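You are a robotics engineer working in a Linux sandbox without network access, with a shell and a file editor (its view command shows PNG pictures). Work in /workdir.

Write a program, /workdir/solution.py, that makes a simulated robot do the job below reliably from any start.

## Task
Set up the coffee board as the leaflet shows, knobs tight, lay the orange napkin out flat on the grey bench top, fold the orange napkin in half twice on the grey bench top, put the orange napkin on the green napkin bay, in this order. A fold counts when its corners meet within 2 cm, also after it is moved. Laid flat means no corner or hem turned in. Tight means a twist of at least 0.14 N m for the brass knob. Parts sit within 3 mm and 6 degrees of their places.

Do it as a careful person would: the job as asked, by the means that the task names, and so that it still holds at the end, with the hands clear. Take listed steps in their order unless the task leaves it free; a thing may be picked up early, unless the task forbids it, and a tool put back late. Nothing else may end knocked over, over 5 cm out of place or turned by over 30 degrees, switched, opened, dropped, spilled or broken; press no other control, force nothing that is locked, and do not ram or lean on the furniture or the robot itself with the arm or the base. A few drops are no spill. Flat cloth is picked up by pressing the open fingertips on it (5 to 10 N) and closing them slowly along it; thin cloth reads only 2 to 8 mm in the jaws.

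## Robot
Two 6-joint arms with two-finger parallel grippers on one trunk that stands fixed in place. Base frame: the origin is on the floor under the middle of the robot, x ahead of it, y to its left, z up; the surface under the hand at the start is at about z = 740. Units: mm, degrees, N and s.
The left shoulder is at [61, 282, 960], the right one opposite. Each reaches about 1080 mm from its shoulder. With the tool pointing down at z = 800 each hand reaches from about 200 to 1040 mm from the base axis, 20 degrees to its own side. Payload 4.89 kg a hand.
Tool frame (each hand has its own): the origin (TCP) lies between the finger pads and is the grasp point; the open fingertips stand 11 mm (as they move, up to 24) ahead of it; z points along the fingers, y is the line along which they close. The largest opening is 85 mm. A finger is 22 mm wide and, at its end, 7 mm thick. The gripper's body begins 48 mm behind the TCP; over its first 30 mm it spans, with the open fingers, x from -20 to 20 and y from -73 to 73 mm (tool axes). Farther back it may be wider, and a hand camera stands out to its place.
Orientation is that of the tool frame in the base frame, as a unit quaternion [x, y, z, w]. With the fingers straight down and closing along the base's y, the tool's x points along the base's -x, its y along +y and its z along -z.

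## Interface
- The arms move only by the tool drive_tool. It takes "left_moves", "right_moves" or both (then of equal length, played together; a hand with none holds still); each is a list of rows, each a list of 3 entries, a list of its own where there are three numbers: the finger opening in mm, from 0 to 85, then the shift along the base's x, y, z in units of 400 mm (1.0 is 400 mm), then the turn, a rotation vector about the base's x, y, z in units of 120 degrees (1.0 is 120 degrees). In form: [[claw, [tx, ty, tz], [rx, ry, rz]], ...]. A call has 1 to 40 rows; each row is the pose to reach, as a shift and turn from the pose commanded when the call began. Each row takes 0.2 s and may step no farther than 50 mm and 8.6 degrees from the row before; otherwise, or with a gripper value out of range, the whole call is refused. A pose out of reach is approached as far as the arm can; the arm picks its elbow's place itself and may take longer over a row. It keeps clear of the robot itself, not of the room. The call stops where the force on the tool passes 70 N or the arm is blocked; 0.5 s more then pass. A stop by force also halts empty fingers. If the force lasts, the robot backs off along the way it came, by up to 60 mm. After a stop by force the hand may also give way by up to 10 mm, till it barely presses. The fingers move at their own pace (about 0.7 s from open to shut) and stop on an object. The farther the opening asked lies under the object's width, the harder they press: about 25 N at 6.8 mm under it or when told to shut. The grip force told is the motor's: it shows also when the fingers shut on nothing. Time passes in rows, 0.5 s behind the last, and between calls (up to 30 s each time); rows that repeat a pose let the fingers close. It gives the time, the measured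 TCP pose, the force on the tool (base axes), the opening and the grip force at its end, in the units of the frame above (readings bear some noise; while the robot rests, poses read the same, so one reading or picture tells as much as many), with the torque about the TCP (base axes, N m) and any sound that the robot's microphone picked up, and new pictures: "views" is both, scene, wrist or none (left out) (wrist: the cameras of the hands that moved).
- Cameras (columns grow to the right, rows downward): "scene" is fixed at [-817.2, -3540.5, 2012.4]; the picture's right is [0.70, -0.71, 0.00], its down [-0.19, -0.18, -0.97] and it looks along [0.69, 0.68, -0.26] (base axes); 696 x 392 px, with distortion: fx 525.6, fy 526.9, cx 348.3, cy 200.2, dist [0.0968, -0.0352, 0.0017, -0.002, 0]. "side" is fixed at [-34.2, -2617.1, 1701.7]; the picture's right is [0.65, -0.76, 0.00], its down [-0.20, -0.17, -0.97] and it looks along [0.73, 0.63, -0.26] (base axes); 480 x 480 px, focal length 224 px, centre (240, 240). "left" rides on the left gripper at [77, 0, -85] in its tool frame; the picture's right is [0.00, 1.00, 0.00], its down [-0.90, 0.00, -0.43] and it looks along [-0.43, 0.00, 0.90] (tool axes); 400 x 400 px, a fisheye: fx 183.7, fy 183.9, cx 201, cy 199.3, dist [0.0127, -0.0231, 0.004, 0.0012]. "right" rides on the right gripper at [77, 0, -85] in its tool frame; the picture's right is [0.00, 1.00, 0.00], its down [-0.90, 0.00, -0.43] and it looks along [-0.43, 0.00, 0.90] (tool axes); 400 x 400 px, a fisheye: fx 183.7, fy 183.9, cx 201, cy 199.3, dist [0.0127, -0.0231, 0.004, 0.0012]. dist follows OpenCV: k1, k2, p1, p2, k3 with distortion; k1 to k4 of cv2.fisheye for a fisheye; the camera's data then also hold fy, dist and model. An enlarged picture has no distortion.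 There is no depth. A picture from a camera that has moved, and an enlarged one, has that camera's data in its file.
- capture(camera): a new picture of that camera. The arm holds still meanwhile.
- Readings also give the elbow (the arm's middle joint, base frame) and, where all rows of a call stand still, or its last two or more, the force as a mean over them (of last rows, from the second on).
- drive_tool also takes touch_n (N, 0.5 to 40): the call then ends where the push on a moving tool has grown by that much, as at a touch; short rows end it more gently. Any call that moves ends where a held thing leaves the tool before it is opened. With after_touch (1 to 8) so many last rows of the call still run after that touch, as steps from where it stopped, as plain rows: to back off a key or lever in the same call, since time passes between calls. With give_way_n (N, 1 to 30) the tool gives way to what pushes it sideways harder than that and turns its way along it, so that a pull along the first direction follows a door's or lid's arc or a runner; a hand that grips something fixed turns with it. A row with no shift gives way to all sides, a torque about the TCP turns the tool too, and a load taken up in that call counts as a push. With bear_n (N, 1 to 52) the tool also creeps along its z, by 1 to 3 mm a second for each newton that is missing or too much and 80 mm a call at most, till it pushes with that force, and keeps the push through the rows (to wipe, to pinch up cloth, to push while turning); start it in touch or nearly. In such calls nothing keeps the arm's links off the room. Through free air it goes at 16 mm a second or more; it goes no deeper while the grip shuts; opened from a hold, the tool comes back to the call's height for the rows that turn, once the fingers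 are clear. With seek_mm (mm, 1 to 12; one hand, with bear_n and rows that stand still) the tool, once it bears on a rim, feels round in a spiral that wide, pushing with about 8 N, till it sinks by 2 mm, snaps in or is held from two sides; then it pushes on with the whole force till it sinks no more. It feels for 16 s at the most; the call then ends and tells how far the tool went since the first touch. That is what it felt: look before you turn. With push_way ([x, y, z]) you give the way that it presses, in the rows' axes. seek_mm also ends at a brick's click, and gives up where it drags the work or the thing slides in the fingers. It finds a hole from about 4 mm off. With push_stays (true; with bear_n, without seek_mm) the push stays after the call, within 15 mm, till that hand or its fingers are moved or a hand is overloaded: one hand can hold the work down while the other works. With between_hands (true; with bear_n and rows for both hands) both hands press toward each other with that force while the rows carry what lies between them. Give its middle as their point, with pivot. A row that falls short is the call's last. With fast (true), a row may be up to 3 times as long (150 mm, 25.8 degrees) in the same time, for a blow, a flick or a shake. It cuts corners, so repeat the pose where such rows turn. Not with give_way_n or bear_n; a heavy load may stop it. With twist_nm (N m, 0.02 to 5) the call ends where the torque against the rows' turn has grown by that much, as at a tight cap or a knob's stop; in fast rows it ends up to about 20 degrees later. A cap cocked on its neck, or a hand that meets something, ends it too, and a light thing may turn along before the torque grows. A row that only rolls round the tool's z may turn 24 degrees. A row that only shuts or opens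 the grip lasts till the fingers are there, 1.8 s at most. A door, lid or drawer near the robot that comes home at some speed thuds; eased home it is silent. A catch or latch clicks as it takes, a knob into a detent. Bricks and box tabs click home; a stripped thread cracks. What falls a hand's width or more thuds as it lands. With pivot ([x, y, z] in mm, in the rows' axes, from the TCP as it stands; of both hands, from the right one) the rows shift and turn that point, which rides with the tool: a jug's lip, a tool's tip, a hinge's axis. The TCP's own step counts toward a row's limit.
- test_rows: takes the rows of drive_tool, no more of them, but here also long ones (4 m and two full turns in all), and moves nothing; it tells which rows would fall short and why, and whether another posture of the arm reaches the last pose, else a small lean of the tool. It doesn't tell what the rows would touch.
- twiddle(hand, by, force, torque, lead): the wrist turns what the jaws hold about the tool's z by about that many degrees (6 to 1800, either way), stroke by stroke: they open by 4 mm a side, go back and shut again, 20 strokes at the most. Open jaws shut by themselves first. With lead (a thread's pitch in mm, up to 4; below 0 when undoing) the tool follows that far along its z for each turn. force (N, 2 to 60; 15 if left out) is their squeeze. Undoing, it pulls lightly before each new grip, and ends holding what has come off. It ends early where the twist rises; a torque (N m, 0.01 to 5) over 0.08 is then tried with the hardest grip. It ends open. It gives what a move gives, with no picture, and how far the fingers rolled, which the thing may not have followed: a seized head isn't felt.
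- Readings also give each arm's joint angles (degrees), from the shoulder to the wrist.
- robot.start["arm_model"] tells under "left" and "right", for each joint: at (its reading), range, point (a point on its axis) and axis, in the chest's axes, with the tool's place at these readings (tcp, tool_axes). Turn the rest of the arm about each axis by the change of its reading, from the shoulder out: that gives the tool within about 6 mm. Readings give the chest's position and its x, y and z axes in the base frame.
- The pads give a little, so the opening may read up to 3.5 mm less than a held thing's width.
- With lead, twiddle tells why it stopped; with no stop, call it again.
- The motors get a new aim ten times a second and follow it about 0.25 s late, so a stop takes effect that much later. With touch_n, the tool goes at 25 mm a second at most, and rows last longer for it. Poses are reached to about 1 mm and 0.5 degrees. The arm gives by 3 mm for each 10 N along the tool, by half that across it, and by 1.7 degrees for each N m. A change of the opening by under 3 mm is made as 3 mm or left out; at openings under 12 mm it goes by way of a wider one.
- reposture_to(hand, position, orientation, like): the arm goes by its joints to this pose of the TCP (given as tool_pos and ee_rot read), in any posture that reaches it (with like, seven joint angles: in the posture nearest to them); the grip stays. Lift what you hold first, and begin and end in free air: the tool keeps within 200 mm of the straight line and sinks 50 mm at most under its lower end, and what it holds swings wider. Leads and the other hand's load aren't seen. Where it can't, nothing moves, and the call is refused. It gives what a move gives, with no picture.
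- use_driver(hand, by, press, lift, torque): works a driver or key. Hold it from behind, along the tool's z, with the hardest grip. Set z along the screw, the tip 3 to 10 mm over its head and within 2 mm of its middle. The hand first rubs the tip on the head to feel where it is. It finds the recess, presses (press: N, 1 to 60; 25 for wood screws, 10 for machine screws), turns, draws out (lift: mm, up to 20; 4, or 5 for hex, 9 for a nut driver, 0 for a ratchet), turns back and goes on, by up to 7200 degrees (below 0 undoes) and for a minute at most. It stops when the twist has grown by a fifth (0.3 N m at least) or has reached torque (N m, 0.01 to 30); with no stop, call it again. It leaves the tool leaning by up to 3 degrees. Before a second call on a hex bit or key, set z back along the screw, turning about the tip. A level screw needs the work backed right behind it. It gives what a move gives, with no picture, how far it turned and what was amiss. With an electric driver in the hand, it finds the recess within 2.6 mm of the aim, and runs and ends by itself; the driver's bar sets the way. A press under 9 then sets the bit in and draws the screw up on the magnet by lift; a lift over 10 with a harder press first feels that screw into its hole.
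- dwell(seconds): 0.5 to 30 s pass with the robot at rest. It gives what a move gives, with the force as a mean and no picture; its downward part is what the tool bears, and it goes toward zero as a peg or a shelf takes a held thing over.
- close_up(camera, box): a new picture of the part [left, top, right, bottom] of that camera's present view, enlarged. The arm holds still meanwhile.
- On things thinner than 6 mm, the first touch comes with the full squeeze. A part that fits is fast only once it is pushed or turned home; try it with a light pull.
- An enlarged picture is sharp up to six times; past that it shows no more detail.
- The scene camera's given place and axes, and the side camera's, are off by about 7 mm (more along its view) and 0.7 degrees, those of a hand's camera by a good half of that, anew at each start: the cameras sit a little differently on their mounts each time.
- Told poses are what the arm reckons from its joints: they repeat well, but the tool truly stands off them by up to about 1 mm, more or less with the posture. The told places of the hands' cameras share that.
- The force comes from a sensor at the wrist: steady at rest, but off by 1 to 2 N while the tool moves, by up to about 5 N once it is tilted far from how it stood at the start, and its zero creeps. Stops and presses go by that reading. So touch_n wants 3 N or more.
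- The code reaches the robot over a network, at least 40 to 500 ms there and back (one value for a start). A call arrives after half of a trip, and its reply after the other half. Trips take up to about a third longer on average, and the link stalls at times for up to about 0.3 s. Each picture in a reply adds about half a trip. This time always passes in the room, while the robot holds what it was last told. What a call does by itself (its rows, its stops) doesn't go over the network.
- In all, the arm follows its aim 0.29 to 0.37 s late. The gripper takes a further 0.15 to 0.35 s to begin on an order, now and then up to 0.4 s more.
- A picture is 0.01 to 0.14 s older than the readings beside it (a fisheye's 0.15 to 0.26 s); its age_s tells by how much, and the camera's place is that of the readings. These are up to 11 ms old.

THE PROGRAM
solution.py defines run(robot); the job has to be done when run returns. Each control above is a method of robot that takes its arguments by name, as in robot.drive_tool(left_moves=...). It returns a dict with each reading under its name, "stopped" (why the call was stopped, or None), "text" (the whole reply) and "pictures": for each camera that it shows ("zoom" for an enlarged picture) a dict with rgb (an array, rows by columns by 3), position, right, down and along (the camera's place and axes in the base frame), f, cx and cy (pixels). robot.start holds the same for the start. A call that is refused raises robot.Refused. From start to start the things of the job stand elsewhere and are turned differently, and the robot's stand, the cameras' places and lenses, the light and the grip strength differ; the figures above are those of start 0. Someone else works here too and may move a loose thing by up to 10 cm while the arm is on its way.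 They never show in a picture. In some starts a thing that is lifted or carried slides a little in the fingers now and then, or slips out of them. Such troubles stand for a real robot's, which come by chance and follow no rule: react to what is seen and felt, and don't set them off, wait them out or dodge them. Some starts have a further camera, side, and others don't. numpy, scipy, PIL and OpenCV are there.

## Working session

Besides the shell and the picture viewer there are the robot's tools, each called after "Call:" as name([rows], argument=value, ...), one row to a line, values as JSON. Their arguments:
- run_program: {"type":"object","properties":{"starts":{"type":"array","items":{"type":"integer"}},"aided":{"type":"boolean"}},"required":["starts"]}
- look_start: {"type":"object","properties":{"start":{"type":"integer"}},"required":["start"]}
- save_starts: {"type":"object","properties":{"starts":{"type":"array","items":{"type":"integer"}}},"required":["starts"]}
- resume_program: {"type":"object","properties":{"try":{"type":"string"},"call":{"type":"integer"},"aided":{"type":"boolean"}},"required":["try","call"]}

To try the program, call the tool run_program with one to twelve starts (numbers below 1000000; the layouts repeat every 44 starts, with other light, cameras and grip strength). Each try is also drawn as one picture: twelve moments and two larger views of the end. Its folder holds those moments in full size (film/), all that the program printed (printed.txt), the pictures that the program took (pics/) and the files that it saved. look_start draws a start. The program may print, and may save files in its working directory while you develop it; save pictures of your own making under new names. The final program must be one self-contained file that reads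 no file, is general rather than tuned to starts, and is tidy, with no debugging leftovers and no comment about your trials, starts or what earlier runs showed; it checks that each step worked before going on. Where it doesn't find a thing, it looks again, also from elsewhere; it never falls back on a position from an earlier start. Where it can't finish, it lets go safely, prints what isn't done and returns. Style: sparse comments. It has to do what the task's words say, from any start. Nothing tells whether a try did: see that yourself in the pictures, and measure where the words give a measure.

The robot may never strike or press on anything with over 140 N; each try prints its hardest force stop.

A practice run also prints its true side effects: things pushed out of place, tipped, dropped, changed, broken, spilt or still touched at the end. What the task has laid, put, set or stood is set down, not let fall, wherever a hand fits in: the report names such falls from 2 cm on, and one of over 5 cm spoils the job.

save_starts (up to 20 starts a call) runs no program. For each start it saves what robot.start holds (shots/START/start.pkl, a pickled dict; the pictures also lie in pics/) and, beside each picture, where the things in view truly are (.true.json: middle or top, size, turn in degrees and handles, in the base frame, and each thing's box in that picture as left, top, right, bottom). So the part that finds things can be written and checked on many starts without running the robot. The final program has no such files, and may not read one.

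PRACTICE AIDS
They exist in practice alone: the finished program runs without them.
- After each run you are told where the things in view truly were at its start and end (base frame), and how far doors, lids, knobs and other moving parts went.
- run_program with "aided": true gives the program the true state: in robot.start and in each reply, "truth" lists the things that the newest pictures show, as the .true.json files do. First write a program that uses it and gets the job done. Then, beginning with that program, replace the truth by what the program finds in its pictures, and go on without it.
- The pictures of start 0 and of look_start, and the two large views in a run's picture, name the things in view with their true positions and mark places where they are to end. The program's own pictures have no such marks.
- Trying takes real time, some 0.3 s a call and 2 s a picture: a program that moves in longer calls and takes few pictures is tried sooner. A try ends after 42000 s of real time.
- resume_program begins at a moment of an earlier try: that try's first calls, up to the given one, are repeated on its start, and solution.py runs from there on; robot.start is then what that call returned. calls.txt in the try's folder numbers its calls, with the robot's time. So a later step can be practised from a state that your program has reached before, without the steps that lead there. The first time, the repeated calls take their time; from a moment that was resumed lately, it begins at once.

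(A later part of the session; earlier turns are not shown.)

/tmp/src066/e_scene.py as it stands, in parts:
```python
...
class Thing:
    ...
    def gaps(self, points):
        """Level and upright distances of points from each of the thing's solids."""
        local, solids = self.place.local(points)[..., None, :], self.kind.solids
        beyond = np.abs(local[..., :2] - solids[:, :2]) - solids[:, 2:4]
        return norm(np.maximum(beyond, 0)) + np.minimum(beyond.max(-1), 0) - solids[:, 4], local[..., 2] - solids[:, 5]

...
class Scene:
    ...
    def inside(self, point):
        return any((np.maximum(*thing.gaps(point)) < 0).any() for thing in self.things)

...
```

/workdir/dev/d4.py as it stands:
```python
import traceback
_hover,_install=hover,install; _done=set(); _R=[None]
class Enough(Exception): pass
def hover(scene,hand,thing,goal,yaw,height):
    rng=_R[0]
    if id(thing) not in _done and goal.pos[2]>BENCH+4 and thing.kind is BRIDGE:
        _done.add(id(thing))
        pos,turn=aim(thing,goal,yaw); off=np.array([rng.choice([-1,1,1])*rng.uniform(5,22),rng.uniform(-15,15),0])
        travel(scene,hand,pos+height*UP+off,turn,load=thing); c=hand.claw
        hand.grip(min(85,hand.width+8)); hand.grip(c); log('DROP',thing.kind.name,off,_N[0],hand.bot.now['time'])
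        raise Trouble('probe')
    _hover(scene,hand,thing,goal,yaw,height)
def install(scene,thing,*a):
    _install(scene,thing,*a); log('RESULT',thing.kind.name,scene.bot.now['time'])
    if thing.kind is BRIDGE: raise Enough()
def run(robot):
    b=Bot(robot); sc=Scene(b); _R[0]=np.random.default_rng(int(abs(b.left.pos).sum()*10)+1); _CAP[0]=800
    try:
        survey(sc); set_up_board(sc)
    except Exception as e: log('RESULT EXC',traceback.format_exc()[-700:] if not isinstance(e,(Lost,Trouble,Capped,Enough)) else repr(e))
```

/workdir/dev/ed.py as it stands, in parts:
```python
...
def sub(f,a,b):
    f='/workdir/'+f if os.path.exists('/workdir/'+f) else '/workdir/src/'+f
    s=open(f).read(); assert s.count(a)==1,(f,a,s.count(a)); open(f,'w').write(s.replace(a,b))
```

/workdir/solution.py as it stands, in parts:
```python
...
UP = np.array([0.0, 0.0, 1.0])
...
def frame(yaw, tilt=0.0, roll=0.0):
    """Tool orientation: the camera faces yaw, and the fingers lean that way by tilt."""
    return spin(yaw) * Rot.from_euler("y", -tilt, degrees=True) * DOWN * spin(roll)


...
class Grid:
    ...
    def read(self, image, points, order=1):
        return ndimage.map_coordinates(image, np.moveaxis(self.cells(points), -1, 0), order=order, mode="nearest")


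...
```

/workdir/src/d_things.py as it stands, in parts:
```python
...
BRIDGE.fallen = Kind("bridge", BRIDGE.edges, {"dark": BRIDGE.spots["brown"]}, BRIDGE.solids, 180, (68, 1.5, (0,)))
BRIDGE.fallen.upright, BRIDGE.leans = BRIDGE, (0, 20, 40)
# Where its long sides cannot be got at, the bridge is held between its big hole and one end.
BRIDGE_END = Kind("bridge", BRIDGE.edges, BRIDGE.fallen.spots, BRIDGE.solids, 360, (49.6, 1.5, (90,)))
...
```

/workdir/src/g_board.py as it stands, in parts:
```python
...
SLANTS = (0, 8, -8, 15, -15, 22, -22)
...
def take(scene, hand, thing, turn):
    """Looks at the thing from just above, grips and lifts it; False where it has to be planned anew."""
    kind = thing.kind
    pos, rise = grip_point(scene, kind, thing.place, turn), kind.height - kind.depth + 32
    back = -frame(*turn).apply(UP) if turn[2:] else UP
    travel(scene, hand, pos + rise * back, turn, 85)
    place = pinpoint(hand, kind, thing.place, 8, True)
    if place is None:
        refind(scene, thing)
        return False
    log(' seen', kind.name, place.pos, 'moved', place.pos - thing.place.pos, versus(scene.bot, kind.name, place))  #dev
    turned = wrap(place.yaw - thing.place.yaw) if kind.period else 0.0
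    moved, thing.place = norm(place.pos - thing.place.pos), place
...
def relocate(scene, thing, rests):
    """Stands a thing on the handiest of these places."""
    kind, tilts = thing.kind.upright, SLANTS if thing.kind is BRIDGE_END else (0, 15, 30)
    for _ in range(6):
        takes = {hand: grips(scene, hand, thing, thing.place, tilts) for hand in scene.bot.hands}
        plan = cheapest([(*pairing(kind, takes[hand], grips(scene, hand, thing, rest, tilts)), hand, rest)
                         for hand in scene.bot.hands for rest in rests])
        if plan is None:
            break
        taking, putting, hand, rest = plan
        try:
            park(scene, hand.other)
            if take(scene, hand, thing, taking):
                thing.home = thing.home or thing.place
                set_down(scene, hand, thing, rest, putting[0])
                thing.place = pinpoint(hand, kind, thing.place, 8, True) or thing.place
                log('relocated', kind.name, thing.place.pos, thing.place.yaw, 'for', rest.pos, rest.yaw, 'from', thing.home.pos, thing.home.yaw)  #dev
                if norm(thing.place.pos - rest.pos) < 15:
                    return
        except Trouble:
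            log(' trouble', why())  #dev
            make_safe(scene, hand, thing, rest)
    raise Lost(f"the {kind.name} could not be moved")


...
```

```bash
cd /workdir && cat src/h_cloth.py
```

```text
# ---------------------------------------------------------------- seeing cloth

SIDE = 272.0
QUARTERS = np.array([(-1, 1, 0), (1, 1, 0), (1, -1, 0), (-1, -1, 0)], float)  # near left, far left, far right, near right


def largest(mask):
    labels, count = ndimage.label(ndimage.binary_opening(mask))
    return ndimage.binary_fill_holes(labels == np.bincount(labels[labels > 0]).argmax()) if count else labels > 0


class Sheet:
    """The napkin as some pictures show it, laid out on the level that it lies on."""

    def __init__(self, scene, views, centre, reach=330, board=None):
        self.views, self.grid = views, Grid.around(centre, reach, 1.5)
        self.level = BENCH + (12 if board else 2)
        points = self.grid.points(self.level)
        ground = np.abs(board.place.local(points) - BAY)[..., :2].max(-1) < 88 if board else points[..., 0] > scene.front + 5
        seen = [scene.open_to(view, points, [board]) & ground for view in views]
        self.masks = [largest(known & (likeness(view.tones(points), "orange") > 0.9)) for view, known in zip(views, seen)]
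        self.mask = largest(np.any(self.masks, 0) & np.all([mask | ~known for mask, known in zip(self.masks, seen)], 0))
        self.share = self.mask.sum() * (self.grid.pitch / SIDE) ** 2
        if self.share < 0.04:
            raise Trouble("the napkin is not where it was")
        fringe = ndimage.binary_dilation(self.mask, iterations=2)
        self.overhangs, self.cut = (fringe & ~ground).sum() > 10, (fringe & ground & ~np.any(seen, 0)).sum() > 10
        self.depths = ndimage.distance_transform_edt(self.mask) * self.grid.pitch
        self.middle = at(points[self.mask].mean(0), BENCH)
        cells = max(cv2.findContours(self.mask.astype(np.uint8), cv2.RETR_EXTERNAL, cv2.CHAIN_APPROX_NONE)[0], key=len)[:, 0]
        line = self.grid.place(ndimage.gaussian_filter1d(cells[:, ::-1].astype(float), 1.0, 0, mode="wrap"), BENCH)
        run = np.cumsum(norm(line - np.roll(line, 1, 0)))
        line = np.column_stack([np.interp(np.arange(0, run[-1], 2.0), run, c, period=run[-1]) for c in line.T])
        self.outline = line if np.cross(line, np.roll(line, -1, 0))[:, 2].sum() > 0 else line[::-1]
        centre, size, angle = cv2.minAreaRect(line[:, :2].astype(np.float32))
        self.place = Place(at(centre, BENCH), wrap(angle, 90))
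        self.size = np.array(size[::-1] if round((angle - self.place.yaw) / 90) % 2 else size)

    def depth(self, points):
        """How far points lie inside the outline."""
        return self.grid.read(self.depths, np.reshape(points, (-1, 3)))

    def angles(self, span):
        """The outline's inner angle at each of its points, between its neighbours this far away."""
        ahead, behind = (np.roll(self.outline, by, 0) - self.outline for by in (-span // 2, span // 2))
        return (heading(behind.T) - heading(ahead.T)) % 360

    def tips(self):
        """Where on the outline it comes to a point, and at what angle."""
        angles = (self.angles(16) + self.angles(40)) / 2
        index = np.flatnonzero((angles < 150) & (angles <= ndimage.minimum_filter1d(angles, 25, mode="wrap")))
        return index, angles[index]

    def corner(self, guess, outward):
        """The farthest point of the cloth in that direction near the guess; two pictures give its height."""
        found = []
        for view, mask in zip(self.views, self.masks):
            points = self.grid.place(np.argwhere(mask), self.level)
            points = points[norm((points - guess)[:, :2]) < 50]
            if len(points):
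                far = points @ outward
                point = points[far > far.max() - 1.5].mean(0) + 0.7 * outward
                if view.shows(ring(point, 7, 8)).all():
                    found.append((point, (view.eye - point) / (view.eye[2] - self.level)))
        if not found:
            raise Trouble("a corner of the napkin is hidden")
        (a, up_a), (b, up_b) = found[0], found[-1]
        rise = np.clip((a - b) @ (up_b - up_a) / ((up_b - up_a) @ (up_b - up_a) + 1e-3), -1, 25)
        return (a + b + rise * (up_a + up_b)) / 2

    def corners(self):
        outwards = unit(self.place.rot.apply(QUARTERS))
        return np.array([self.corner(self.outline[(self.outline @ outward).argmax()], outward) for outward in outwards])

    def chamfers(self):
        """How far each corner falls short of the point where its two hems would meet."""
        shorts = []
        for outward in unit(self.place.rot.apply(QUARTERS)):
            line = np.roll(self.outline, -(self.outline @ outward).argmax(), 0)
            hems = line[9:24], line[-24:-9]
            normals = [np.cross(hem[-1] - hem[0], UP)[:2] for hem in hems]
            meeting = np.linalg.lstsq(normals, [normal @ hem.mean(0)[:2] for normal, hem in zip(normals, hems)], rcond=0.05)[0]
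            shorts.append((meeting - line[0, :2]) @ outward[:2])
        return np.array(shorts)

    def squareness(self):
        """The shortest side, and the bluntest corner's angle."""
        index = (self.outline @ self.place.rot.apply(QUARTERS).T).argmax(0)
        corners = self.outline[index]
        return norm(corners - np.roll(corners, 1, 0)).min(), self.angles(30)[index].max()


def gape(view, corner, bearing):
    """How far apart the layers' corners lie in a close view from outside, in which each hem shows as a dark line."""
    points = Grid.around(corner, 60, 0.25).points(corner[2])
    lines = 1.7 * ndimage.gaussian_laplace(np.log(view.rgb[..., 0] + 10), 1.3)
    tones = ndimage.gaussian_filter(view.tones(points), (1, 1, 0))
    cloth = largest(view.shows(points) & (tones[..., 1] > 0.3) & (tones[..., 1] + tones[..., 2] > -0.15))
    top = largest(ndimage.binary_erosion(cloth & (view.sample(view.project(points), lines) < 0.02), iterations=2))
    if not top.any():
        raise Trouble("the napkin's corners are hidden")
    tips = np.array([points[layer][(points[layer] @ way(bearing + by)).argmax()] + blur * way(bearing)
                     for layer, by, blur in ((cloth, -25, 0), (cloth, 0, 0), (cloth, 25, 0), (top, 0, 1.5))])
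    gape.last = cloth, top, tips  #dev
    gaped(view, bearing, norm(tips[:, None] - tips).max())  #dev
    return norm(tips[:, None] - tips).max()


# ---------------------------------------------------------------- moving the hands on cloth

def fingertips(point, height=0.0, opening=0.0):
    """The TCP that puts the upright fingertips this high over a point of the bench."""
    return at(point, BENCH + height + tip(opening))


def bulk(hand, pos, turn, opening=0.0):
    """The hand, wrist and forearm as balls (x, y, z, radius)."""
    rot, half = frame(*turn), opening / 2
    balls = np.array([(0, 0, 10, 14 + half), (0, 0, -35, 36 + half), (0, 39 + half / 4, -62, 27), (0, -39 - half / 4, -62, 27),
                      (-35, 0, -100, 28), (45, 0, -100, 28), (80, 0, -100, 26), (0, 0, -150, 48), (0, 0, -hand.length, 64)], float)
    balls[:, :3] = rot.apply(balls[:, :3]) + pos
    joint = hand.posture(pos, rot)[3]
    back = unit(hand.base + 450 * UP - joint)
    arm = [(*point, 62) for point in ((joint + balls[-1, :3]) / 2, joint, joint + 110 * back, joint + 220 * back)]
    return np.r_[balls, arm]


def hands_apart(poses, opening):
    """The gap between the two arms in these poses."""
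    a, b = (bulk(hand, pos, turn, opening) for hand, (pos, turn) in poses.items())
    return (norm(a[:, None, :3] - b[:, :3]) - a[:, None, 3] - b[:, 3]).min()


def arm_room(scene, hand, pos, turn):
    """The gap between the wrist or forearm and the nearest thing."""
    balls = bulk(hand, pos, turn)[7:]
    return min((np.hypot(*np.maximum(thing.gaps(balls[:, :3]), 0)) - balls[:, 3:]).min() for thing in scene.things)


def move(stops, step=48.0):
    """Takes one hand or both through their stops, and makes sure that they got there."""
    hand, options = next(iter(stops)), dict(step=step, on_cloth=True)
    guarded(hand.bot.together(*map(stops.get, hand.bot.hands), **options) if len(stops) == 2 else hand.go(*stops[hand], **options))
    for hand, own in stops.items():
        goals = [stop[0] for stop in own if stop[0] is not None]
        if goals and norm(hand.pos - goals[-1]) > 12:
            log('SHORT', hand.name, hand.pos, goals[-1], hand.turn, hand.bot.now[hand.name + '_joint angles'])  #dev
            raise Trouble(f"the {hand.name} hand did not get to its place")


def bring(scene, poses, opening):
    """Brings one hand or both to poses (position, turn); an idle hand makes way."""
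    for hand in [hand for hand in poses if hand.other not in poses and hand.other.claw > 0]:
        if abs(hand.other.pos[1] - poses[hand][0][1]) < 400 or abs(hand.other.pos[1] - hand.pos[1]) < 250:
            park(scene, hand.other)
    move({hand: way_to(scene, hand, pos, turn, opening) for hand, (pos, turn) in poses.items()})


def clings(hand):
    """Whether cloth hangs from the open fingers: it then shows under a fingertip whichever way the hand faces."""
    def shows():
        under = np.array([dots((-10, 0, 10), side * np.array([30, 42, 54]), z) for side in (1, -1) for z in (30, 45, 60)])
        tones = picture(hand).tones(tool(hand).world(under.reshape(2, -1, 3)))
        share = ((likeness(tones, "orange") > 0.9) & (tones[..., 1] + tones[..., 2] > -0.15)).mean(1).max()
        share > 0 and log('   clings', hand.name, share)  #dev
        return share > 0.3

    if not shows():
        return False
    move({hand: [(None, (-70 * hand.side, 0)), (None,), (None,)]})
    still = shows()
    move({hand: [(None, (0, 0)), (None,), (None,)]})
    return still


def unsnag(scene, hand):
    """Trails the clinging napkin on the bench, and draws the finger out lengthwise while the other hand holds it."""
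    outward, inward = np.array([0, hand.side, 0]), -90 * hand.side
    scene.napkin = spot = workplace(scene) - [0, 70, 0] - 55 * outward
    park(scene, hand.other)
    move({hand: [(within_reach(hand, fingertips(spot + by * outward, height), (inward, 0)), (inward, 0), 0)
                 for by, height in ((-115, 380), (-115, 250), (145, 25))]}, step=30)
    held(scene, 'trailed')  #dev
    pinch(scene, {hand.other: (spot, -inward)}, 56)
    hand.go((spot + 140 * (outward + UP), (inward, 45), 30), (spot + 300 * (outward + UP),), step=10)
    held(scene, 'pulled')  #dev
    move({hand.other: [(None, None, 40)] + [(None,)] * 4})
    stand_up(scene.bot.hands)


def look(scene, reach=240):
    """Finds the napkin on the bench, with one camera on either side above it."""
    spots = [(scene.front + 170, scene.one(BOARD).place.pos[1] + y) for y in (-400, -650, -150, 100)]
    for _ in range(8):
        centre = at(scene.napkin, BENCH)
        above = at(np.maximum(centre + [20, 0, 0], [scene.front + 100, -np.inf, 0]), 1040)
        bring(scene, {hand: (within_reach(hand, above + [0, 150 * hand.side, 0], (0, 0)), (0, 0)) for hand in scene.bot.hands}, 85)
        snagged = list(filter(clings, scene.bot.hands))
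        if snagged:
            unsnag(scene, snagged[0])
            continue
        try:
            sheet = Sheet(scene, [close_up(hand, ring(centre, reach)) for hand in scene.bot.hands], centre, reach + 90)
            scene.napkin = sheet.middle
            if not sheet.cut or reach > 300:
                return sheet
        except Trouble:
            if reach > 300:
                scene.napkin, spots = spots[0], spots[1:] + spots[:1]
        reach = min(reach + 110, 320)
    raise Lost("the napkin is not to be found on the bench")


def touch_down(scene, pins, opening, height=50, level=0.0):
    """Stands the fingertips just over the cloth; pins gives each hand its point and yaw."""
    bring(scene, {hand: (fingertips(point, level + height), (yaw, 0)) for hand, (point, yaw) in pins.items()}, opening)
    move({hand: [(fingertips(point, level + 3, opening),), (None,)] for hand, (point, _) in pins.items()}, step=20)


def bear(paths, force):
    """Presses down along paths of (opening, level shift, turn)."""
    for hand, rows in paths.items():
        hand.claw, hand.turn[0] = float(rows[-1][0]), hand.turn[0] + rows[-1][2]
    moves = {hand.name + "_moves": [[float(claw), list(at(shift, 0) / 400), [0, 0, turn / 120]] for claw, shift, turn in rows]
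             for hand, rows in paths.items()}
    guarded(hand.bot.call("drive_tool", **moves, bear_n=force))


def lift_off(hands, height=60):
    move({hand: [(hand.pos + 14 * UP,), (hand.pos + height * UP,)] for hand in hands}, step=15)


def ramp(count):
    """Shares of a move in so many steps, with a rest before and after."""
    count = int(np.clip(np.ceil(count), 1, 35))
    return np.r_[0, 0, 0, np.arange(1, count + 1) / count, 1, 1]


def slide(scene, sheet, centre, goal, turn=0.0):
    """Presses on the napkin and takes it along: its point centre goes to the goal, and it turns about it."""
    def moved(points, share):
        return centre + (goal - centre) * share + spin(turn * share).apply(points - centre)

    centre, goal, best = at(centre, BENCH), at(goal, BENCH), (-np.inf,)
    spots = sheet.grid.points(BENCH)[::5, ::5][sheet.mask[::5, ::5]]
    lead = (spots - sheet.middle) @ (goal - centre) / (norm(goal - centre) + 3 * abs(turn) + 1e-6)
    room = np.min([thing.gaps(spots)[0].min(-1) for thing in scene.things], 0)
    for yaw in np.arange(-75, 91, 15.0):
        firm = np.min([sheet.depth(spots + by * way(yaw + 90)) for by in (-44, 44)], 0)
        merit = 4 * np.minimum(firm, 24) + 5 * np.minimum(room, 70) + 0.3 * lead - 0.2 * norm(spots - sheet.middle)
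        merit -= abs(yaw + turn / 2) / 30 + 5 * np.maximum(scene.front + 22 + 44 * abs(way(yaw + turn)[1]) - moved(spots, 1)[:, 0], 0)
        best = max(best, (merit.max(), yaw, merit.argmax()))
    yaw, spot = best[1], spots[best[2]]
    poses = [(fingertips(moved(spot, share), 3, 80), (yaw + turn * share, 0)) for share in np.linspace(0, 1, 12)]
    hand = max(scene.bot.hands, key=lambda hand: min(hand.posture(pos, frame(*lean))[0] for pos, lean in poses))
    blocked = np.isinf([scene.crowding(body(hand, *pose, 80)) for pose in poses])
    if blocked.any():
        if not blocked[0]:
            pinch(scene, {hand: (spot, yaw)}, 56)
        raise Trouble("the napkin has to be lifted past something")
    touch_down(scene, {hand: (spot, yaw)}, 80, 75)
    count = int(norm(goal - centre) / 330) + 1
    for part in range(count):
        shares = (part + ramp(max(norm(moved(spot, 1) - spot) / 10, abs(turn) / 6) / count)) / count
        bear({hand: [(80, moved(spot, share) - moved(spot, shares[0]), turn * (share - shares[0])) for share in shares]}, 4)
    lift_off([hand])
    scene.napkin, scene.hems = moved(sheet.middle, 1), scene.hems + turn


def pull(scene, paths, turns):
    """Both hands press on the napkin and take two of its points along their paths, turning as they go."""
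    hands = scene.bot.hands
    touch_down(scene, {hand: (path[0], -turns[-1] / 2) for hand, path in zip(hands, paths)}, 16)
    bear({hand: [(16, point - path[0], turn) for point, turn in zip(path, turns)] for hand, path in zip(hands, paths)}, 5)
    log('  pull', turns[-1], [hand.force for hand in hands])  #dev
    lift_off(hands)


def wipe_hem(scene, sheet):
    """Slides the near hem over the bench's edge and back, which unrolls whatever is tucked under it."""
    hand, centre = scene.bot.right, sheet.place.pos
    for lead, goal in ((-25, scene.front + sheet.size[0] / 2 - 65), (sheet.size[0] / 2 - 55, workplace(scene)[0])):
        shift = np.array([goal - centre[0], 0, 0])
        touch_down(scene, {hand: (centre + [lead, 0, 0], 0)}, 80)
        bear({hand: [(80, s * shift, 0) for s in ramp(norm(shift) / 11)]}, 4)
        lift_off([hand])
        scene.napkin = centre = centre + shift


def has_cloth(hand):
    return hand.claw == 0 and 0.7 < hand.width < 14


def check_cloth(hands):
    if not all(map(has_cloth, hands)):
        raise Trouble("the napkin slipped out of the fingers")


def pinch(scene, nips, opening, level=0.0):
    """Gathers the cloth under the fingertips; where there is room the inner finger stays, so as not to pull against the other hand."""
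    inward = {hand: way(yaw - 90 * hand.side) for hand, (_, yaw) in nips.items()}
    creep = (len(nips) - 1) / 2
    while creep > 0 and hands_apart({hand: (fingertips(point + creep * opening * inward[hand]), (yaw, 0))
                                     for hand, (point, yaw) in nips.items()}, 0) < 0:
        creep -= 0.0625
    touch_down(scene, nips, opening, level=level)
    claws = [opening] * 5 + list(range(opening - 4, 2, -4)) + [0] * 4
    bear({hand: [(claw, inward[hand] * (opening - claw) * creep, 0) for claw in claws] for hand in nips}, 7)
    move({hand: [(hand.pos + 14 * UP,), (None,)] for hand in nips}, step=7)
    log('  pinch', opening, creep, [(hand.name, hand.width, hand.force[1]) for hand in nips])  #dev


def tauten(bot, most):
    """Draws the hands apart until the cloth between them is tight; tells how far they went in all."""
    across, before = unit(at(bot.left.pos - bot.right.pos, 0)), norm(bot.left.pos - bot.right.pos)
    steps = np.linspace(0, most / 2, int(np.clip(most / 4, 2, 40)) + 1)[1:]
    bot.call("drive_tool", **{hand.name + "_moves": [[0, list(across * hand.side * step / 400), [0, 0, 0]] for step in steps]
                              for hand in bot.hands}, touch_n=3)
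    log('  taut', before, norm(bot.left.pos - bot.right.pos), [(hand.width, hand.force[1]) for hand in bot.hands])  #dev
    return norm(bot.left.pos - bot.right.pos) - before


def carry(bot, stops, step=35.0):
    """Moves the cloth between the upright hands through stops (x, y, fingertip height), turning it to face ahead."""
    across, middle = at(bot.left.pos - bot.right.pos, 0), (bot.left.pos + bot.right.pos) / 2
    now, paths = np.r_[middle - fingertips((0, 0)), heading(across) - 90], {hand: [] for hand in bot.hands}
    first = now[3]
    for stop in stops:
        goal = np.r_[stop, 0]
        for state in np.linspace(now, goal, int(abs(now[3]) / 12) + 2)[1:]:
            for hand in bot.hands:
                point = at(state, 0) + hand.side * norm(across) / 2 * way(state[3] + 90)
                paths[hand].append((fingertips(point, state[2]), (hand.turn[0] + state[3] - first, 0)))
        now = goal
    move({hand: path + [(None,)] for hand, path in paths.items()}, step=step)


def slip_out(hand, opened):
    """Opens the fingers to this stop, and draws them lengthwise from under the cloth."""
    move({hand: [opened] + [(None,)] * 3})
    move({hand: [(hand.pos - hand.rot.apply(50 * UP),)]}, step=12)


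def stand_up(hands):
    move({hand: [(at(hand.pos, max(hand.pos[2], 900)),), (at(hand.pos, max(hand.pos[2], 960)), (0, 0, 0))] for hand in hands})


# ---------------------------------------------------------------- gripping cloth by its faces

def sidelong(hand, point, height, flip=0.0, opening=0.0):
    """The stop that puts the lower pad's tip there, the hand lying along the bench's edge; flip 1 turns it over."""
    across = np.interp(point[1] * hand.side, (-190, -90), (1, 0))  # reaching across, the wrist nears the bench and its stop
    turn = (-hand.side * (76 + 28 * flip), 54 - 5 * across, -hand.side * (90 + (165 - 12 * across) * flip))
    below = frame(*turn[:2]).apply([opening / 2, 0, tip(opening)])
    return at(point, BENCH + height) - below, turn, opening


def scoop(scene, corners, depth):
    """Takes corners that hang over the bench's front edge between the pads; tells where the pads' tips are."""
    tips = {hand: np.array([scene.front - 13, corner[1] - hand.side * depth, BENCH]) for hand, corner in corners.items()}
    clear = {hand: point + [0, hand.side * (depth + 25), 0] for hand, point in tips.items()}
    halfway = {hand: (at(point + [20, 45 * hand.side, 0], 900), (-41 * hand.side, 25, -45 * hand.side)) for hand, point in clear.items()}
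    bring(scene, halfway, 78)
    move({hand: [sidelong(hand, point, 50, 0, 78), (None,)] for hand, point in clear.items()}, step=40)
    move({hand: [sidelong(hand, clear[hand], -44, 0, 78), sidelong(hand, point, -44, 0, 78), (None,)]
          for hand, point in tips.items()}, step=15)
    move({hand: [sidelong(hand, point, 0, 0, 78), (None,)] +
          [sidelong(hand, point, 2, 0, opening) for opening in (64, 50, 37, 24, 12, 0, 0, 0, 0)]
          for hand, point in tips.items()}, step=8)
    log('  scoop', [(hand.width, hand.force) for hand in tips])  #dev
    if not all(map(has_cloth, tips)):
        move({hand: [sidelong(hand, point, 0, 0, 78)] * 4 + [sidelong(hand, point, -30, 0, 78)] for hand, point in tips.items()}, step=15)
        raise Trouble("a corner of the napkin missed the pads")
    return tips
```

```bash
cd /workdir && cat > /tmp/e1.py <<'EOF'
exec(open('dev/ed.py').read())
sub('src/g_board.py','''    back = -frame(*turn).apply(UP) if turn[2:] else UP''','''    back = -frame(*turn).apply(UP) if turn[2:] or kind is BRIDGE_END else UP''')
sub('src/g_board.py','''    """Stands a thing on the handiest of these places."""
    kind, tilts = thing.kind.upright, SLANTS if thing.kind is BRIDGE_END else (0, 15, 30)
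    for _ in range(6):
''','''    """Stands a thing on the handiest of these places; one that comes to lie otherwise meanwhile is left to the caller."""
    kind, lying, tilts = thing.kind.upright, thing.kind, SLANTS if thing.kind is BRIDGE_END else (0, 15, 30)
    for _ in range(6):
        if thing.kind is not lying:
            return
''')
sub('src/d_things.py','BRIDGE, (0, 20, 40)','BRIDGE, (0, 20, 40, 58)')
sub('src/e_scene.py','(np.maximum(*thing.gaps(point)) < 0)','(np.maximum(*thing.gaps(point)) < -4)')
EOF
python3 /tmp/e1.py && cat dev/ed.py dev/mk.sh && dev/mk.sh dev/naph.py dev/d4.py && wc -l solution.py
```

```text
import os
def sub(f,a,b):
    f='/workdir/'+f if os.path.exists('/workdir/'+f) else '/workdir/src/'+f
    s=open(f).read(); assert s.count(a)==1,(f,a,s.count(a)); open(f,'w').write(s.replace(a,b))
#!/bin/bash
# usage: mk.sh experiment.py  -> solution.py = src + dev helpers + experiment
cd /workdir; cat src/*.py dev/devhead.py "$@" > solution.py; python3 -c "import ast;ast.parse(open('/workdir/solution.py').read())"; date
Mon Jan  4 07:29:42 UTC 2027
2657 solution.py
```

Call:
run_program(starts=[104,110,115,123], aided=true)

```text
start 104: the program ran to its end; ended at 368 s after 219 calls; force stops 0; side effects: none; picture: runs/073_start104/film.png
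truly, at the start (base frame, mm): coffee board middle [718.0, 345.0, 753.0], turned -91.0 degrees; stand bridge middle [771.0, 47.0, 745.0], turned -80.0 degrees; coffee dripper middle [551.0, 266.0, 771.0], turned -167.0 degrees; stand post middle [792.0, -110.0, 811.0], turned -103.0 degrees; stand post middle [779.0, -164.0, 811.0], turned -103.0 degrees; mesh filter middle [520.0, 375.0, 762.0], turned -90.0 degrees; enamel mug middle [491.0, 459.0, 770.0], turned 87.0 degrees; sugar pot middle [537.0, 563.0, 760.0], turned -169.0 degrees; milk pot middle [478.0, 161.0, 767.0], turned -76.0 degrees; small water glass middle [566.0, 159.0, 771.0], turned 138.0 degrees; sugar pot lid middle [525.0, 634.0, 752.0], turned 2.0 degrees; brass knob middle [599.0, -212.0, 748.0], turned 13.0 degrees; brass knob middle [756.0, -386.0, 748.0], turned -131.0 degrees; orange napkin middle [553.0, -49.0, 755.0], its own corners [[596.0, 81.0, 741.0], [623.0, 33.0, 741.0], [481.0, -154.0, 748.0], [534.0, -31.0, 760.0]], 30% lying open; grey bench top top [780.0, 150.0, 740.0], turned -90.0 degrees; green napkin bay top [720.0, 443.0, 748.0], turned -91.0 degrees
truly, at the end (base frame, mm): coffee board middle [718.0, 344.0, 753.0], turned -91.0 degrees; stand bridge middle [764.0, 251.0, 863.0], turned -92.0 degrees; coffee dripper middle [551.0, 266.0, 771.0], turned -167.0 degrees; stand post middle [765.0, 308.0, 813.0], turned 179.0 degrees; stand post middle [762.0, 193.0, 813.0], turned -91.0 degrees; mesh filter middle [520.0, 375.0, 762.0], turned -90.0 degrees; enamel mug middle [752.0, 251.0, 778.0], turned -95.0 degrees; milk pot middle [478.0, 161.0, 767.0], turned -76.0 degrees; small water glass middle [566.0, 159.0, 771.0], turned 138.0 degrees; brass knob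 middle [599.0, -212.0, 748.0], turned 13.0 degrees; brass knob middle [756.0, -386.0, 748.0], turned -131.0 degrees; orange napkin middle [553.0, -49.0, 755.0], its own corners [[596.0, 81.0, 741.0], [623.0, 33.0, 741.0], [481.0, -154.0, 748.0], [534.0, -31.0, 760.0]], 30% lying open; grey bench top top [780.0, 150.0, 740.0], turned -90.0 degrees; green napkin bay top [720.0, 442.0, 748.0], turned -91.0 degrees; leaflet middle [956.0, 214.0, 873.0], turned -84.0 degrees; post holder middle [786.0, -137.0, 752.0], turned -103.0 degrees
solution.py:724: RuntimeWarning: invalid value encountered in scalar divide
  return total / np.maximum(count, 0.7 * len(offsets))

start 110: the program ran to its end; ended at 583 s after 288 calls; force stops 0; side effects: none; picture: runs/073_start110/film.png
truly, at the start (base frame, mm): coffee board middle [723.0, 378.0, 753.0], turned -90.0 degrees; stand bridge middle [762.0, 43.0, 745.0], turned -81.0 degrees; coffee dripper middle [547.0, 310.0, 771.0], turned -30.0 degrees; stand post middle [832.0, -84.0, 811.0], turned -78.0 degrees; stand post middle [844.0, -139.0, 811.0], turned -78.0 degrees; mesh filter middle [517.0, 449.0, 762.0], turned -59.0 degrees; enamel mug middle [562.0, 569.0, 770.0], turned -81.0 degrees; sugar pot middle [638.0, 694.0, 760.0], turned 116.0 degrees; milk pot middle [480.0, 99.0, 767.0], turned -71.0 degrees; small water glass middle [560.0, 151.0, 771.0], turned -171.0 degrees; sugar pot lid middle [474.0, 597.0, 752.0], turned -77.0 degrees; brass knob middle [763.0, -190.0, 748.0], turned 135.0 degrees; brass knob middle [968.0, -264.0, 748.0], turned -151.0 degrees; orange napkin middle [594.0, -11.0, 754.0], its own corners [[664.0, 91.0, 741.0], [677.0, 42.0, 741.0], [514.0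, -85.0, 741.0], [475.0, 2.0, 741.0]], 35% lying open; grey bench top top [780.0, 200.0, 740.0], turned -90.0 degrees; green napkin bay top [722.0, 476.0, 748.0], turned -90.0 degrees
truly, at the end (base frame, mm): coffee board middle [725.0, 378.0, 753.0], turned -90.0 degrees; stand bridge middle [883.0, 274.0, 772.0], turned 92.0 degrees; coffee dripper middle [547.0, 310.0, 771.0], turned -30.0 degrees; stand post middle [773.0, 343.0, 813.0], turned 0.0 degrees; stand post middle [772.0, 228.0, 813.0], turned -90.0 degrees; mesh filter middle [803.0, 709.0, 761.0], turned -112.0 degrees; enamel mug middle [763.0, 286.0, 778.0], turned -90.0 degrees; sugar pot middle [638.0, 694.0, 760.0], turned 116.0 degrees; milk pot middle [480.0, 99.0, 767.0], turned -71.0 degrees; small water glass middle [560.0, 151.0, 771.0], turned -171.0 degrees; sugar pot lid middle [474.0, 597.0, 752.0], turned -77.0 degrees; brass knob middle [763.0, -190.0, 748.0], turned 135.0 degrees; brass knob middle [968.0, -264.0, 748.0], turned -151.0 degrees; orange napkin middle [594.0, -11.0, 754.0], its own corners [[664.0, 91.0, 741.0], [677.0, 42.0, 741.0], [514.0, -85.0, 741.0], [475.0, 2.0, 741.0]], 35% lying open; grey bench top top [780.0, 200.0, 740.0], turned -90.0 degrees; green napkin bay top [726.0, 476.0, 748.0], turned -90.0 degrees

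start 115: the program ran to its end; ended at 480 s after 238 calls; force stops 0; side effects: none; picture: runs/073_start115/film.png
truly, at the start (base frame, mm): coffee board middle [700.0, 322.0, 753.0], turned -92.0 degrees; stand bridge middle [735.0, 36.0, 745.0], turned -91.0 degrees; coffee dripper middle [530.0, 275.0, 771.0], turned 85.0 degrees; stand post middle [794.0, -129.0, 811.0], turned -107.0 degrees; stand post middle [778.0, -182.0, 811.0], turned -107.0 degrees; mesh filter middle [538.0, 372.0, 762.0], turned -94.0 degrees; enamel mug middle [522.0, 479.0, 770.0], turned -172.0 degrees; sugar pot middle [583.0, 611.0, 760.0], turned -131.0 degrees; milk pot middle [487.0, 122.0, 767.0], turned -98.0 degrees; small water glass middle [555.0, 145.0, 771.0], turned -90.0 degrees; sugar pot lid middle [437.0, 485.0, 752.0], turned 47.0 degrees; brass knob middle [717.0, -78.0, 748.0], turned 11.0 degrees; brass knob middle [614.0, -142.0, 748.0], turned 95.0 degrees; orange napkin middle [572.0, -43.0, 754.0], its own corners [[661.0, 52.0, 741.0], [661.0, -3.0, 746.0], [495.0, -97.0, 741.0], [487.0, -12.0, 741.0]], 35% lying open; grey bench top top [780.0, 150.0, 740.0], turned -90.0 degrees; green napkin bay top [704.0, 420.0, 748.0], turned -92.0 degrees
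truly, at the end (base frame, mm): coffee board middle [700.0, 321.0, 753.0], turned -92.0 degrees; stand bridge middle [745.0, 227.0, 863.0], turned 88.0 degrees; coffee dripper middle [530.0, 275.0, 771.0], turned 85.0 degrees; stand post middle [746.0, 285.0, 813.0], turned 178.0 degrees; stand post middle [742.0, 170.0, 813.0], turned -92.0 degrees; mesh filter middle [538.0, 372.0, 762.0], turned -94.0 degrees; enamel mug middle [733.0, 228.0, 778.0], turned -92.0 degrees; milk pot middle [487.0, 122.0, 767.0], turned -98.0 degrees; small water glass middle [555.0, 145.0, 771.0], turned -90.0 degrees; sugar pot lid middle [437.0, 485.0, 752.0], turned 47.0 degrees; brass knob middle [717.0, -78.0, 748.0], turned 11.0 degrees; brass knob middle [614.0, -142.0, 748.0], turned 95.0 degrees; orange napkin middle [572.0, -43.0, 754.0], its own corners [[661.0, 52.0, 741.0], [661.0, -3.0, 746.0], [495.0, -97.0, 741.0], [487.0, -12.0, 741.0]], 35% lying open; grey bench top top [780.0, 150.0, 740.0], turned -90.0 degrees; green napkin bay top [703.0, 419.0, 748.0], turned -92.0 degrees; leaflet middle [946.0, 120.0, 873.0], turned -89.0 degrees
solution.py:724: RuntimeWarning: invalid value encountered in scalar divide
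  return total / np.maximum(count, 0.7 * len(offsets))

start 123: the program ran to its end; ended at 408 s after 215 calls; force stops 0; side effects: none; picture: runs/073_start123/film.png
truly, at the start (base frame, mm): coffee board middle [722.0, 315.0, 753.0], turned -91.0 degrees; stand bridge middle [787.0, 24.0, 745.0], turned -92.0 degrees; coffee dripper middle [511.0, 215.0, 771.0], turned -75.0 degrees; stand post middle [672.0, -160.0, 811.0], turned -91.0 degrees; stand post middle [671.0, -216.0, 811.0], turned -91.0 degrees; mesh filter middle [551.0, 330.0, 762.0], turned -65.0 degrees; enamel mug middle [558.0, 442.0, 770.0], turned -88.0 degrees; sugar pot middle [459.0, 434.0, 760.0], turned -87.0 degrees; milk pot middle [469.0, 95.0, 767.0], turned 89.0 degrees; small water glass middle [565.0, 35.0, 771.0], turned -169.0 degrees; sugar pot lid middle [648.0, 627.0, 752.0], turned 39.0 degrees; brass knob middle [756.0, -176.0, 748.0], turned 166.0 degrees; brass knob middle [750.0, -271.0, 748.0], turned 48.0 degrees; orange napkin middle [556.0, -93.0, 754.0], its own corners [[666.0, -11.0, 741.0], [650.0, -83.0, 741.0], [461.0, -105.0, 755.0], [532.0, -99.0, 768.0]], 30% lying open; grey bench top top [780.0, 100.0, 740.0], turned -90.0 degrees; green napkin bay top [724.0, 413.0, 748.0], turned -91.0 degrees
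truly, at the end (base frame, mm): coffee board middle [723.0, 316.0, 753.0], turned -91.0 degrees; stand bridge middle [831.0, 222.0, 762.0], turned -93.0 degrees; coffee dripper middle [511.0, 215.0, 771.0], turned -75.0 degrees; stand post middle [770.0, 280.0, 813.0], turned 179.0 degrees; stand post middle [768.0, 165.0, 813.0], turned -91.0 degrees; mesh filter middle [551.0, 330.0, 762.0], turned -65.0 degrees; enamel mug middle [757.0, 222.0, 778.0], turned -90.0 degrees; sugar pot middle [459.0, 434.0, 760.0], turned -87.0 degrees; milk pot middle [469.0, 95.0, 767.0], turned 89.0 degrees; small water glass middle [565.0, 35.0, 771.0], turned -169.0 degrees; sugar pot lid middle [648.0, 627.0, 752.0], turned 39.0 degrees; brass knob middle [756.0, -176.0, 748.0], turned 166.0 degrees; brass knob middle [750.0, -271.0, 748.0], turned 48.0 degrees; orange napkin middle [556.0, -93.0, 754.0], its own corners [[666.0, -11.0, 741.0], [650.0, -83.0, 741.0], [461.0, -105.0, 755.0], [532.0, -99.0, 768.0]], 30% lying open; grey bench top top [780.0, 100.0, 740.0], turned -90.0 degrees; green napkin bay top [724.0, 414.0, 748.0], turned -91.0 degrees
solution.py:724: RuntimeWarning: invalid value encountered in scalar divide
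  return total / np.maximum(count, 0.7 * len(offsets))
```

```bash
cd /workdir && for s in 110 123; do echo == $s; awk '/DROP/{f=1} f' runs/073_start$s/printed.txt | cut -c1-230 | head -60; done; sed -n 712,726p solution.py
```

```text
== 110
== 123

    def sweep(self, keys, offsets, region):
        """The mean of the layers at the offsets, for a thing standing at each cell of the region."""
        eye, total, count = self.view.eye, 0, 0
        for key, offset in zip(keys, offsets):
            scale = (eye[2] - BENCH) / (eye[2] - offset[2])
            row, column = self.grid.cells(eye[:2] + (region.low + offset[:2] - eye[:2]) * scale)
            step = scale * region.pitch / self.grid.pitch
            matrix = np.array([[step, 0, column], [0, step, row]])
            value, seen = [cv2.warpAffine(image, matrix, region.shape[::-1], flags=cv2.WARP_INVERSE_MAP)
                           for image in (self.layer(key), self.seen)]
            total, count = total + value, count + seen
        return total / np.maximum(count, 0.7 * len(offsets))

    def search(self, kind, region, z=BENCH, yaws=None, most=4, lean=0):
```

```bash
cd /workdir && ls runs/073_start110 | head -20; for s in 110 123; do echo == $s; cat runs/073_start$s/log*.txt | awk '/DROP/{f=1} f' | cut -c1-230 | head -70; done
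```

```text
calls.txt
film
film.png
log.txt
pics
printed.txt
solution.py
trace.txt
v001_scan.pkl
v002_board.pkl
v003_leaflet.pkl
v004_cal.pkl
v005_cal.pkl
v006_cal.pkl
v007_cal.pkl
v008_cal.pkl
v009_cal.pkl
v010_scan.pkl
v011_bridge.pkl
v012_filter.pkl
== 110
DROP bridge [6.91 1.07 0.  ] 260 511.8
 trouble probe 60.0 [779.9 287.2 928.7] [{'name': 'stand bridge', 'centre': [883.0, 274.0, 772.0], 'size': [140.0, 68.0, 10.0], 'yaw': 92.0, 'tilt': 59, 'foot_top_z': [740.0, 804.0]}]
   check bridge [774.09 286.25 858.  ] -90.3 0.3 0.42
   check bridge [777.99 282.69 858.  ] -87.9 0.16 0.12
   check bridge [772.04 286.99 858.  ] -90.8 0.18 0.13
route bridge left [89.74  0.  ] [89.74  0.  ]  [772.61 286.16 858.  ] 0
   check bridge [772.92 286.02 858.  ] -90.0 0.21 0.5
refind bridge
   check bridge [847.16 359.66 740.  ] -0.4 0.23 0.56
   check bridge [846.26 330.05 740.  ] 166.3 0.16 0.7
   stray [886. 273. 766.]
   stray [853. 315. 766.]
   stray [853. 273. 770.]
   stray [787. 318. 759.]
   stray [802. 309. 780.]
   stray [805. 261. 770.]
   poses [769. 285. 868.] [(0.45, 9, 96), (0.56, 15, 32), (0.44, 40, 11), (0.48, 55, 175)] flipped 0.0 colour 0.9
   poses [768. 284. 865.] [(0.25, 18, 101), (0.34, 5, 174), (0.33, 47, 177), (0.34, 66, 178)] flipped 0.0 colour 0.67
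   poses [886. 273. 766.] [(0.42, 6, 71), (0.45, 17, 10), (0.59, 57, 177), (0.93, 59, -177)] flipped 0.0 colour 1.0
   poses [883. 274. 771.] [(0.34, 11, 1), (0.3, 32, 16), (0.93, 59, -177), (0.93, 59, -177)] flipped 0.0 colour 1.0
 found bridge [882.87 274.07 772.13] 59 -177 [([883.0, 274.0, 772.0], 59)]
RESULT EXC Lost('neither hand can get at the bridge')
== 123
DROP bridge [10.8  -5.16  0.  ] 198 374.7
 trouble probe 60.1 [778.5 215.3 928.3] [{'name': 'stand bridge', 'centre': [831.0, 222.0, 762.0], 'size': [140.0, 68.0, 10.0], 'yaw': -93.0, 'tilt': 179, 'foot_top_z': [756.0, 768.0]}]
   check bridge [772.07 217.01 858.  ] -88.0 0.21 0.38
   check bridge [772.47 217.92 858.  ] -91.4 0.18 0.2
   check bridge [762.09 219.38 858.  ] -93.2 0.24 0.25
route bridge left [88.82  0.  ] [88.82  0.  ]  [768.05 220.42 858.  ] 0
   check bridge [769.51 220.9  858.  ] -91.1 0.25 0.5
refind bridge
   check bridge [834.91 223.15 740.  ] 88.1 0.38 0.82
   check bridge [844.01 316.76 740.  ] 89.3 0.19 0.64
   stray [599. -12. 758.]
   stray [833. 219. 745.]
   stray [605.  12. 770.]
   stray [812. 387. 780.]
   stray [812. 357. 780.]
   stray [827. 219. 770.]
   poses [824. 183. 889.] [(0.35, 6, -93), (0.36, 16, 38), (0.4, 38, 9), (0.48, 60, -18)] flipped 0.0 colour 0.45
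RESULT EXC re, place = any_pose(kind, views, middle)
                   ~~~~~~~~^^^^^^^^^^^^^^^^^^^^^
  File "solution.py", line 1136, in any_pose
    pair = best(refit(kind, views, chart.search(kind, region, z, yaw + np.array([0, 6.7, 13.3]), lean=lean)[0][1])
                for yaw in sectors for z in levels)
  File "solution.py", line 1128, in best
    return max(pairs, key=lambda pair: pair[0])
  File "solution.py", line 1136, in <genexpr>
    pair = best(refit(kind, views, chart.search(kind, region, z, yaw + np.array([0, 6.7, 13.3]), lean=lean)[0][1])
                                   ~~~~~~~~~~~~~~~~~~~~~~~~~~~~~~~~~~~~~~~~~~~~~~~~~~~~~~~~~~~~~~~~~~~~~~~~^^^
IndexError: list index out of range
```

```bash
cd /workdir && cat > /tmp/e1.py <<'EOF'
exec(open('dev/ed.py').read())
sub('src/d_things.py','np.maximum(count, 0.7 * len(offsets))','np.maximum(count, 0.7 * len(offsets) + 1e-6)')
EOF
python3 /tmp/e1.py && cat dev/full.py && dev/mk.sh dev/naph.py dev/full.py
```

```text
import traceback
_run=run
def run(robot):
    _CAP[0]=1700
    try: _run(robot)
    except Exception as e: log('CRASH',traceback.format_exc()[-900:] if not isinstance(e,Capped) else 'capped')
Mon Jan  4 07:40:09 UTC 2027
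```

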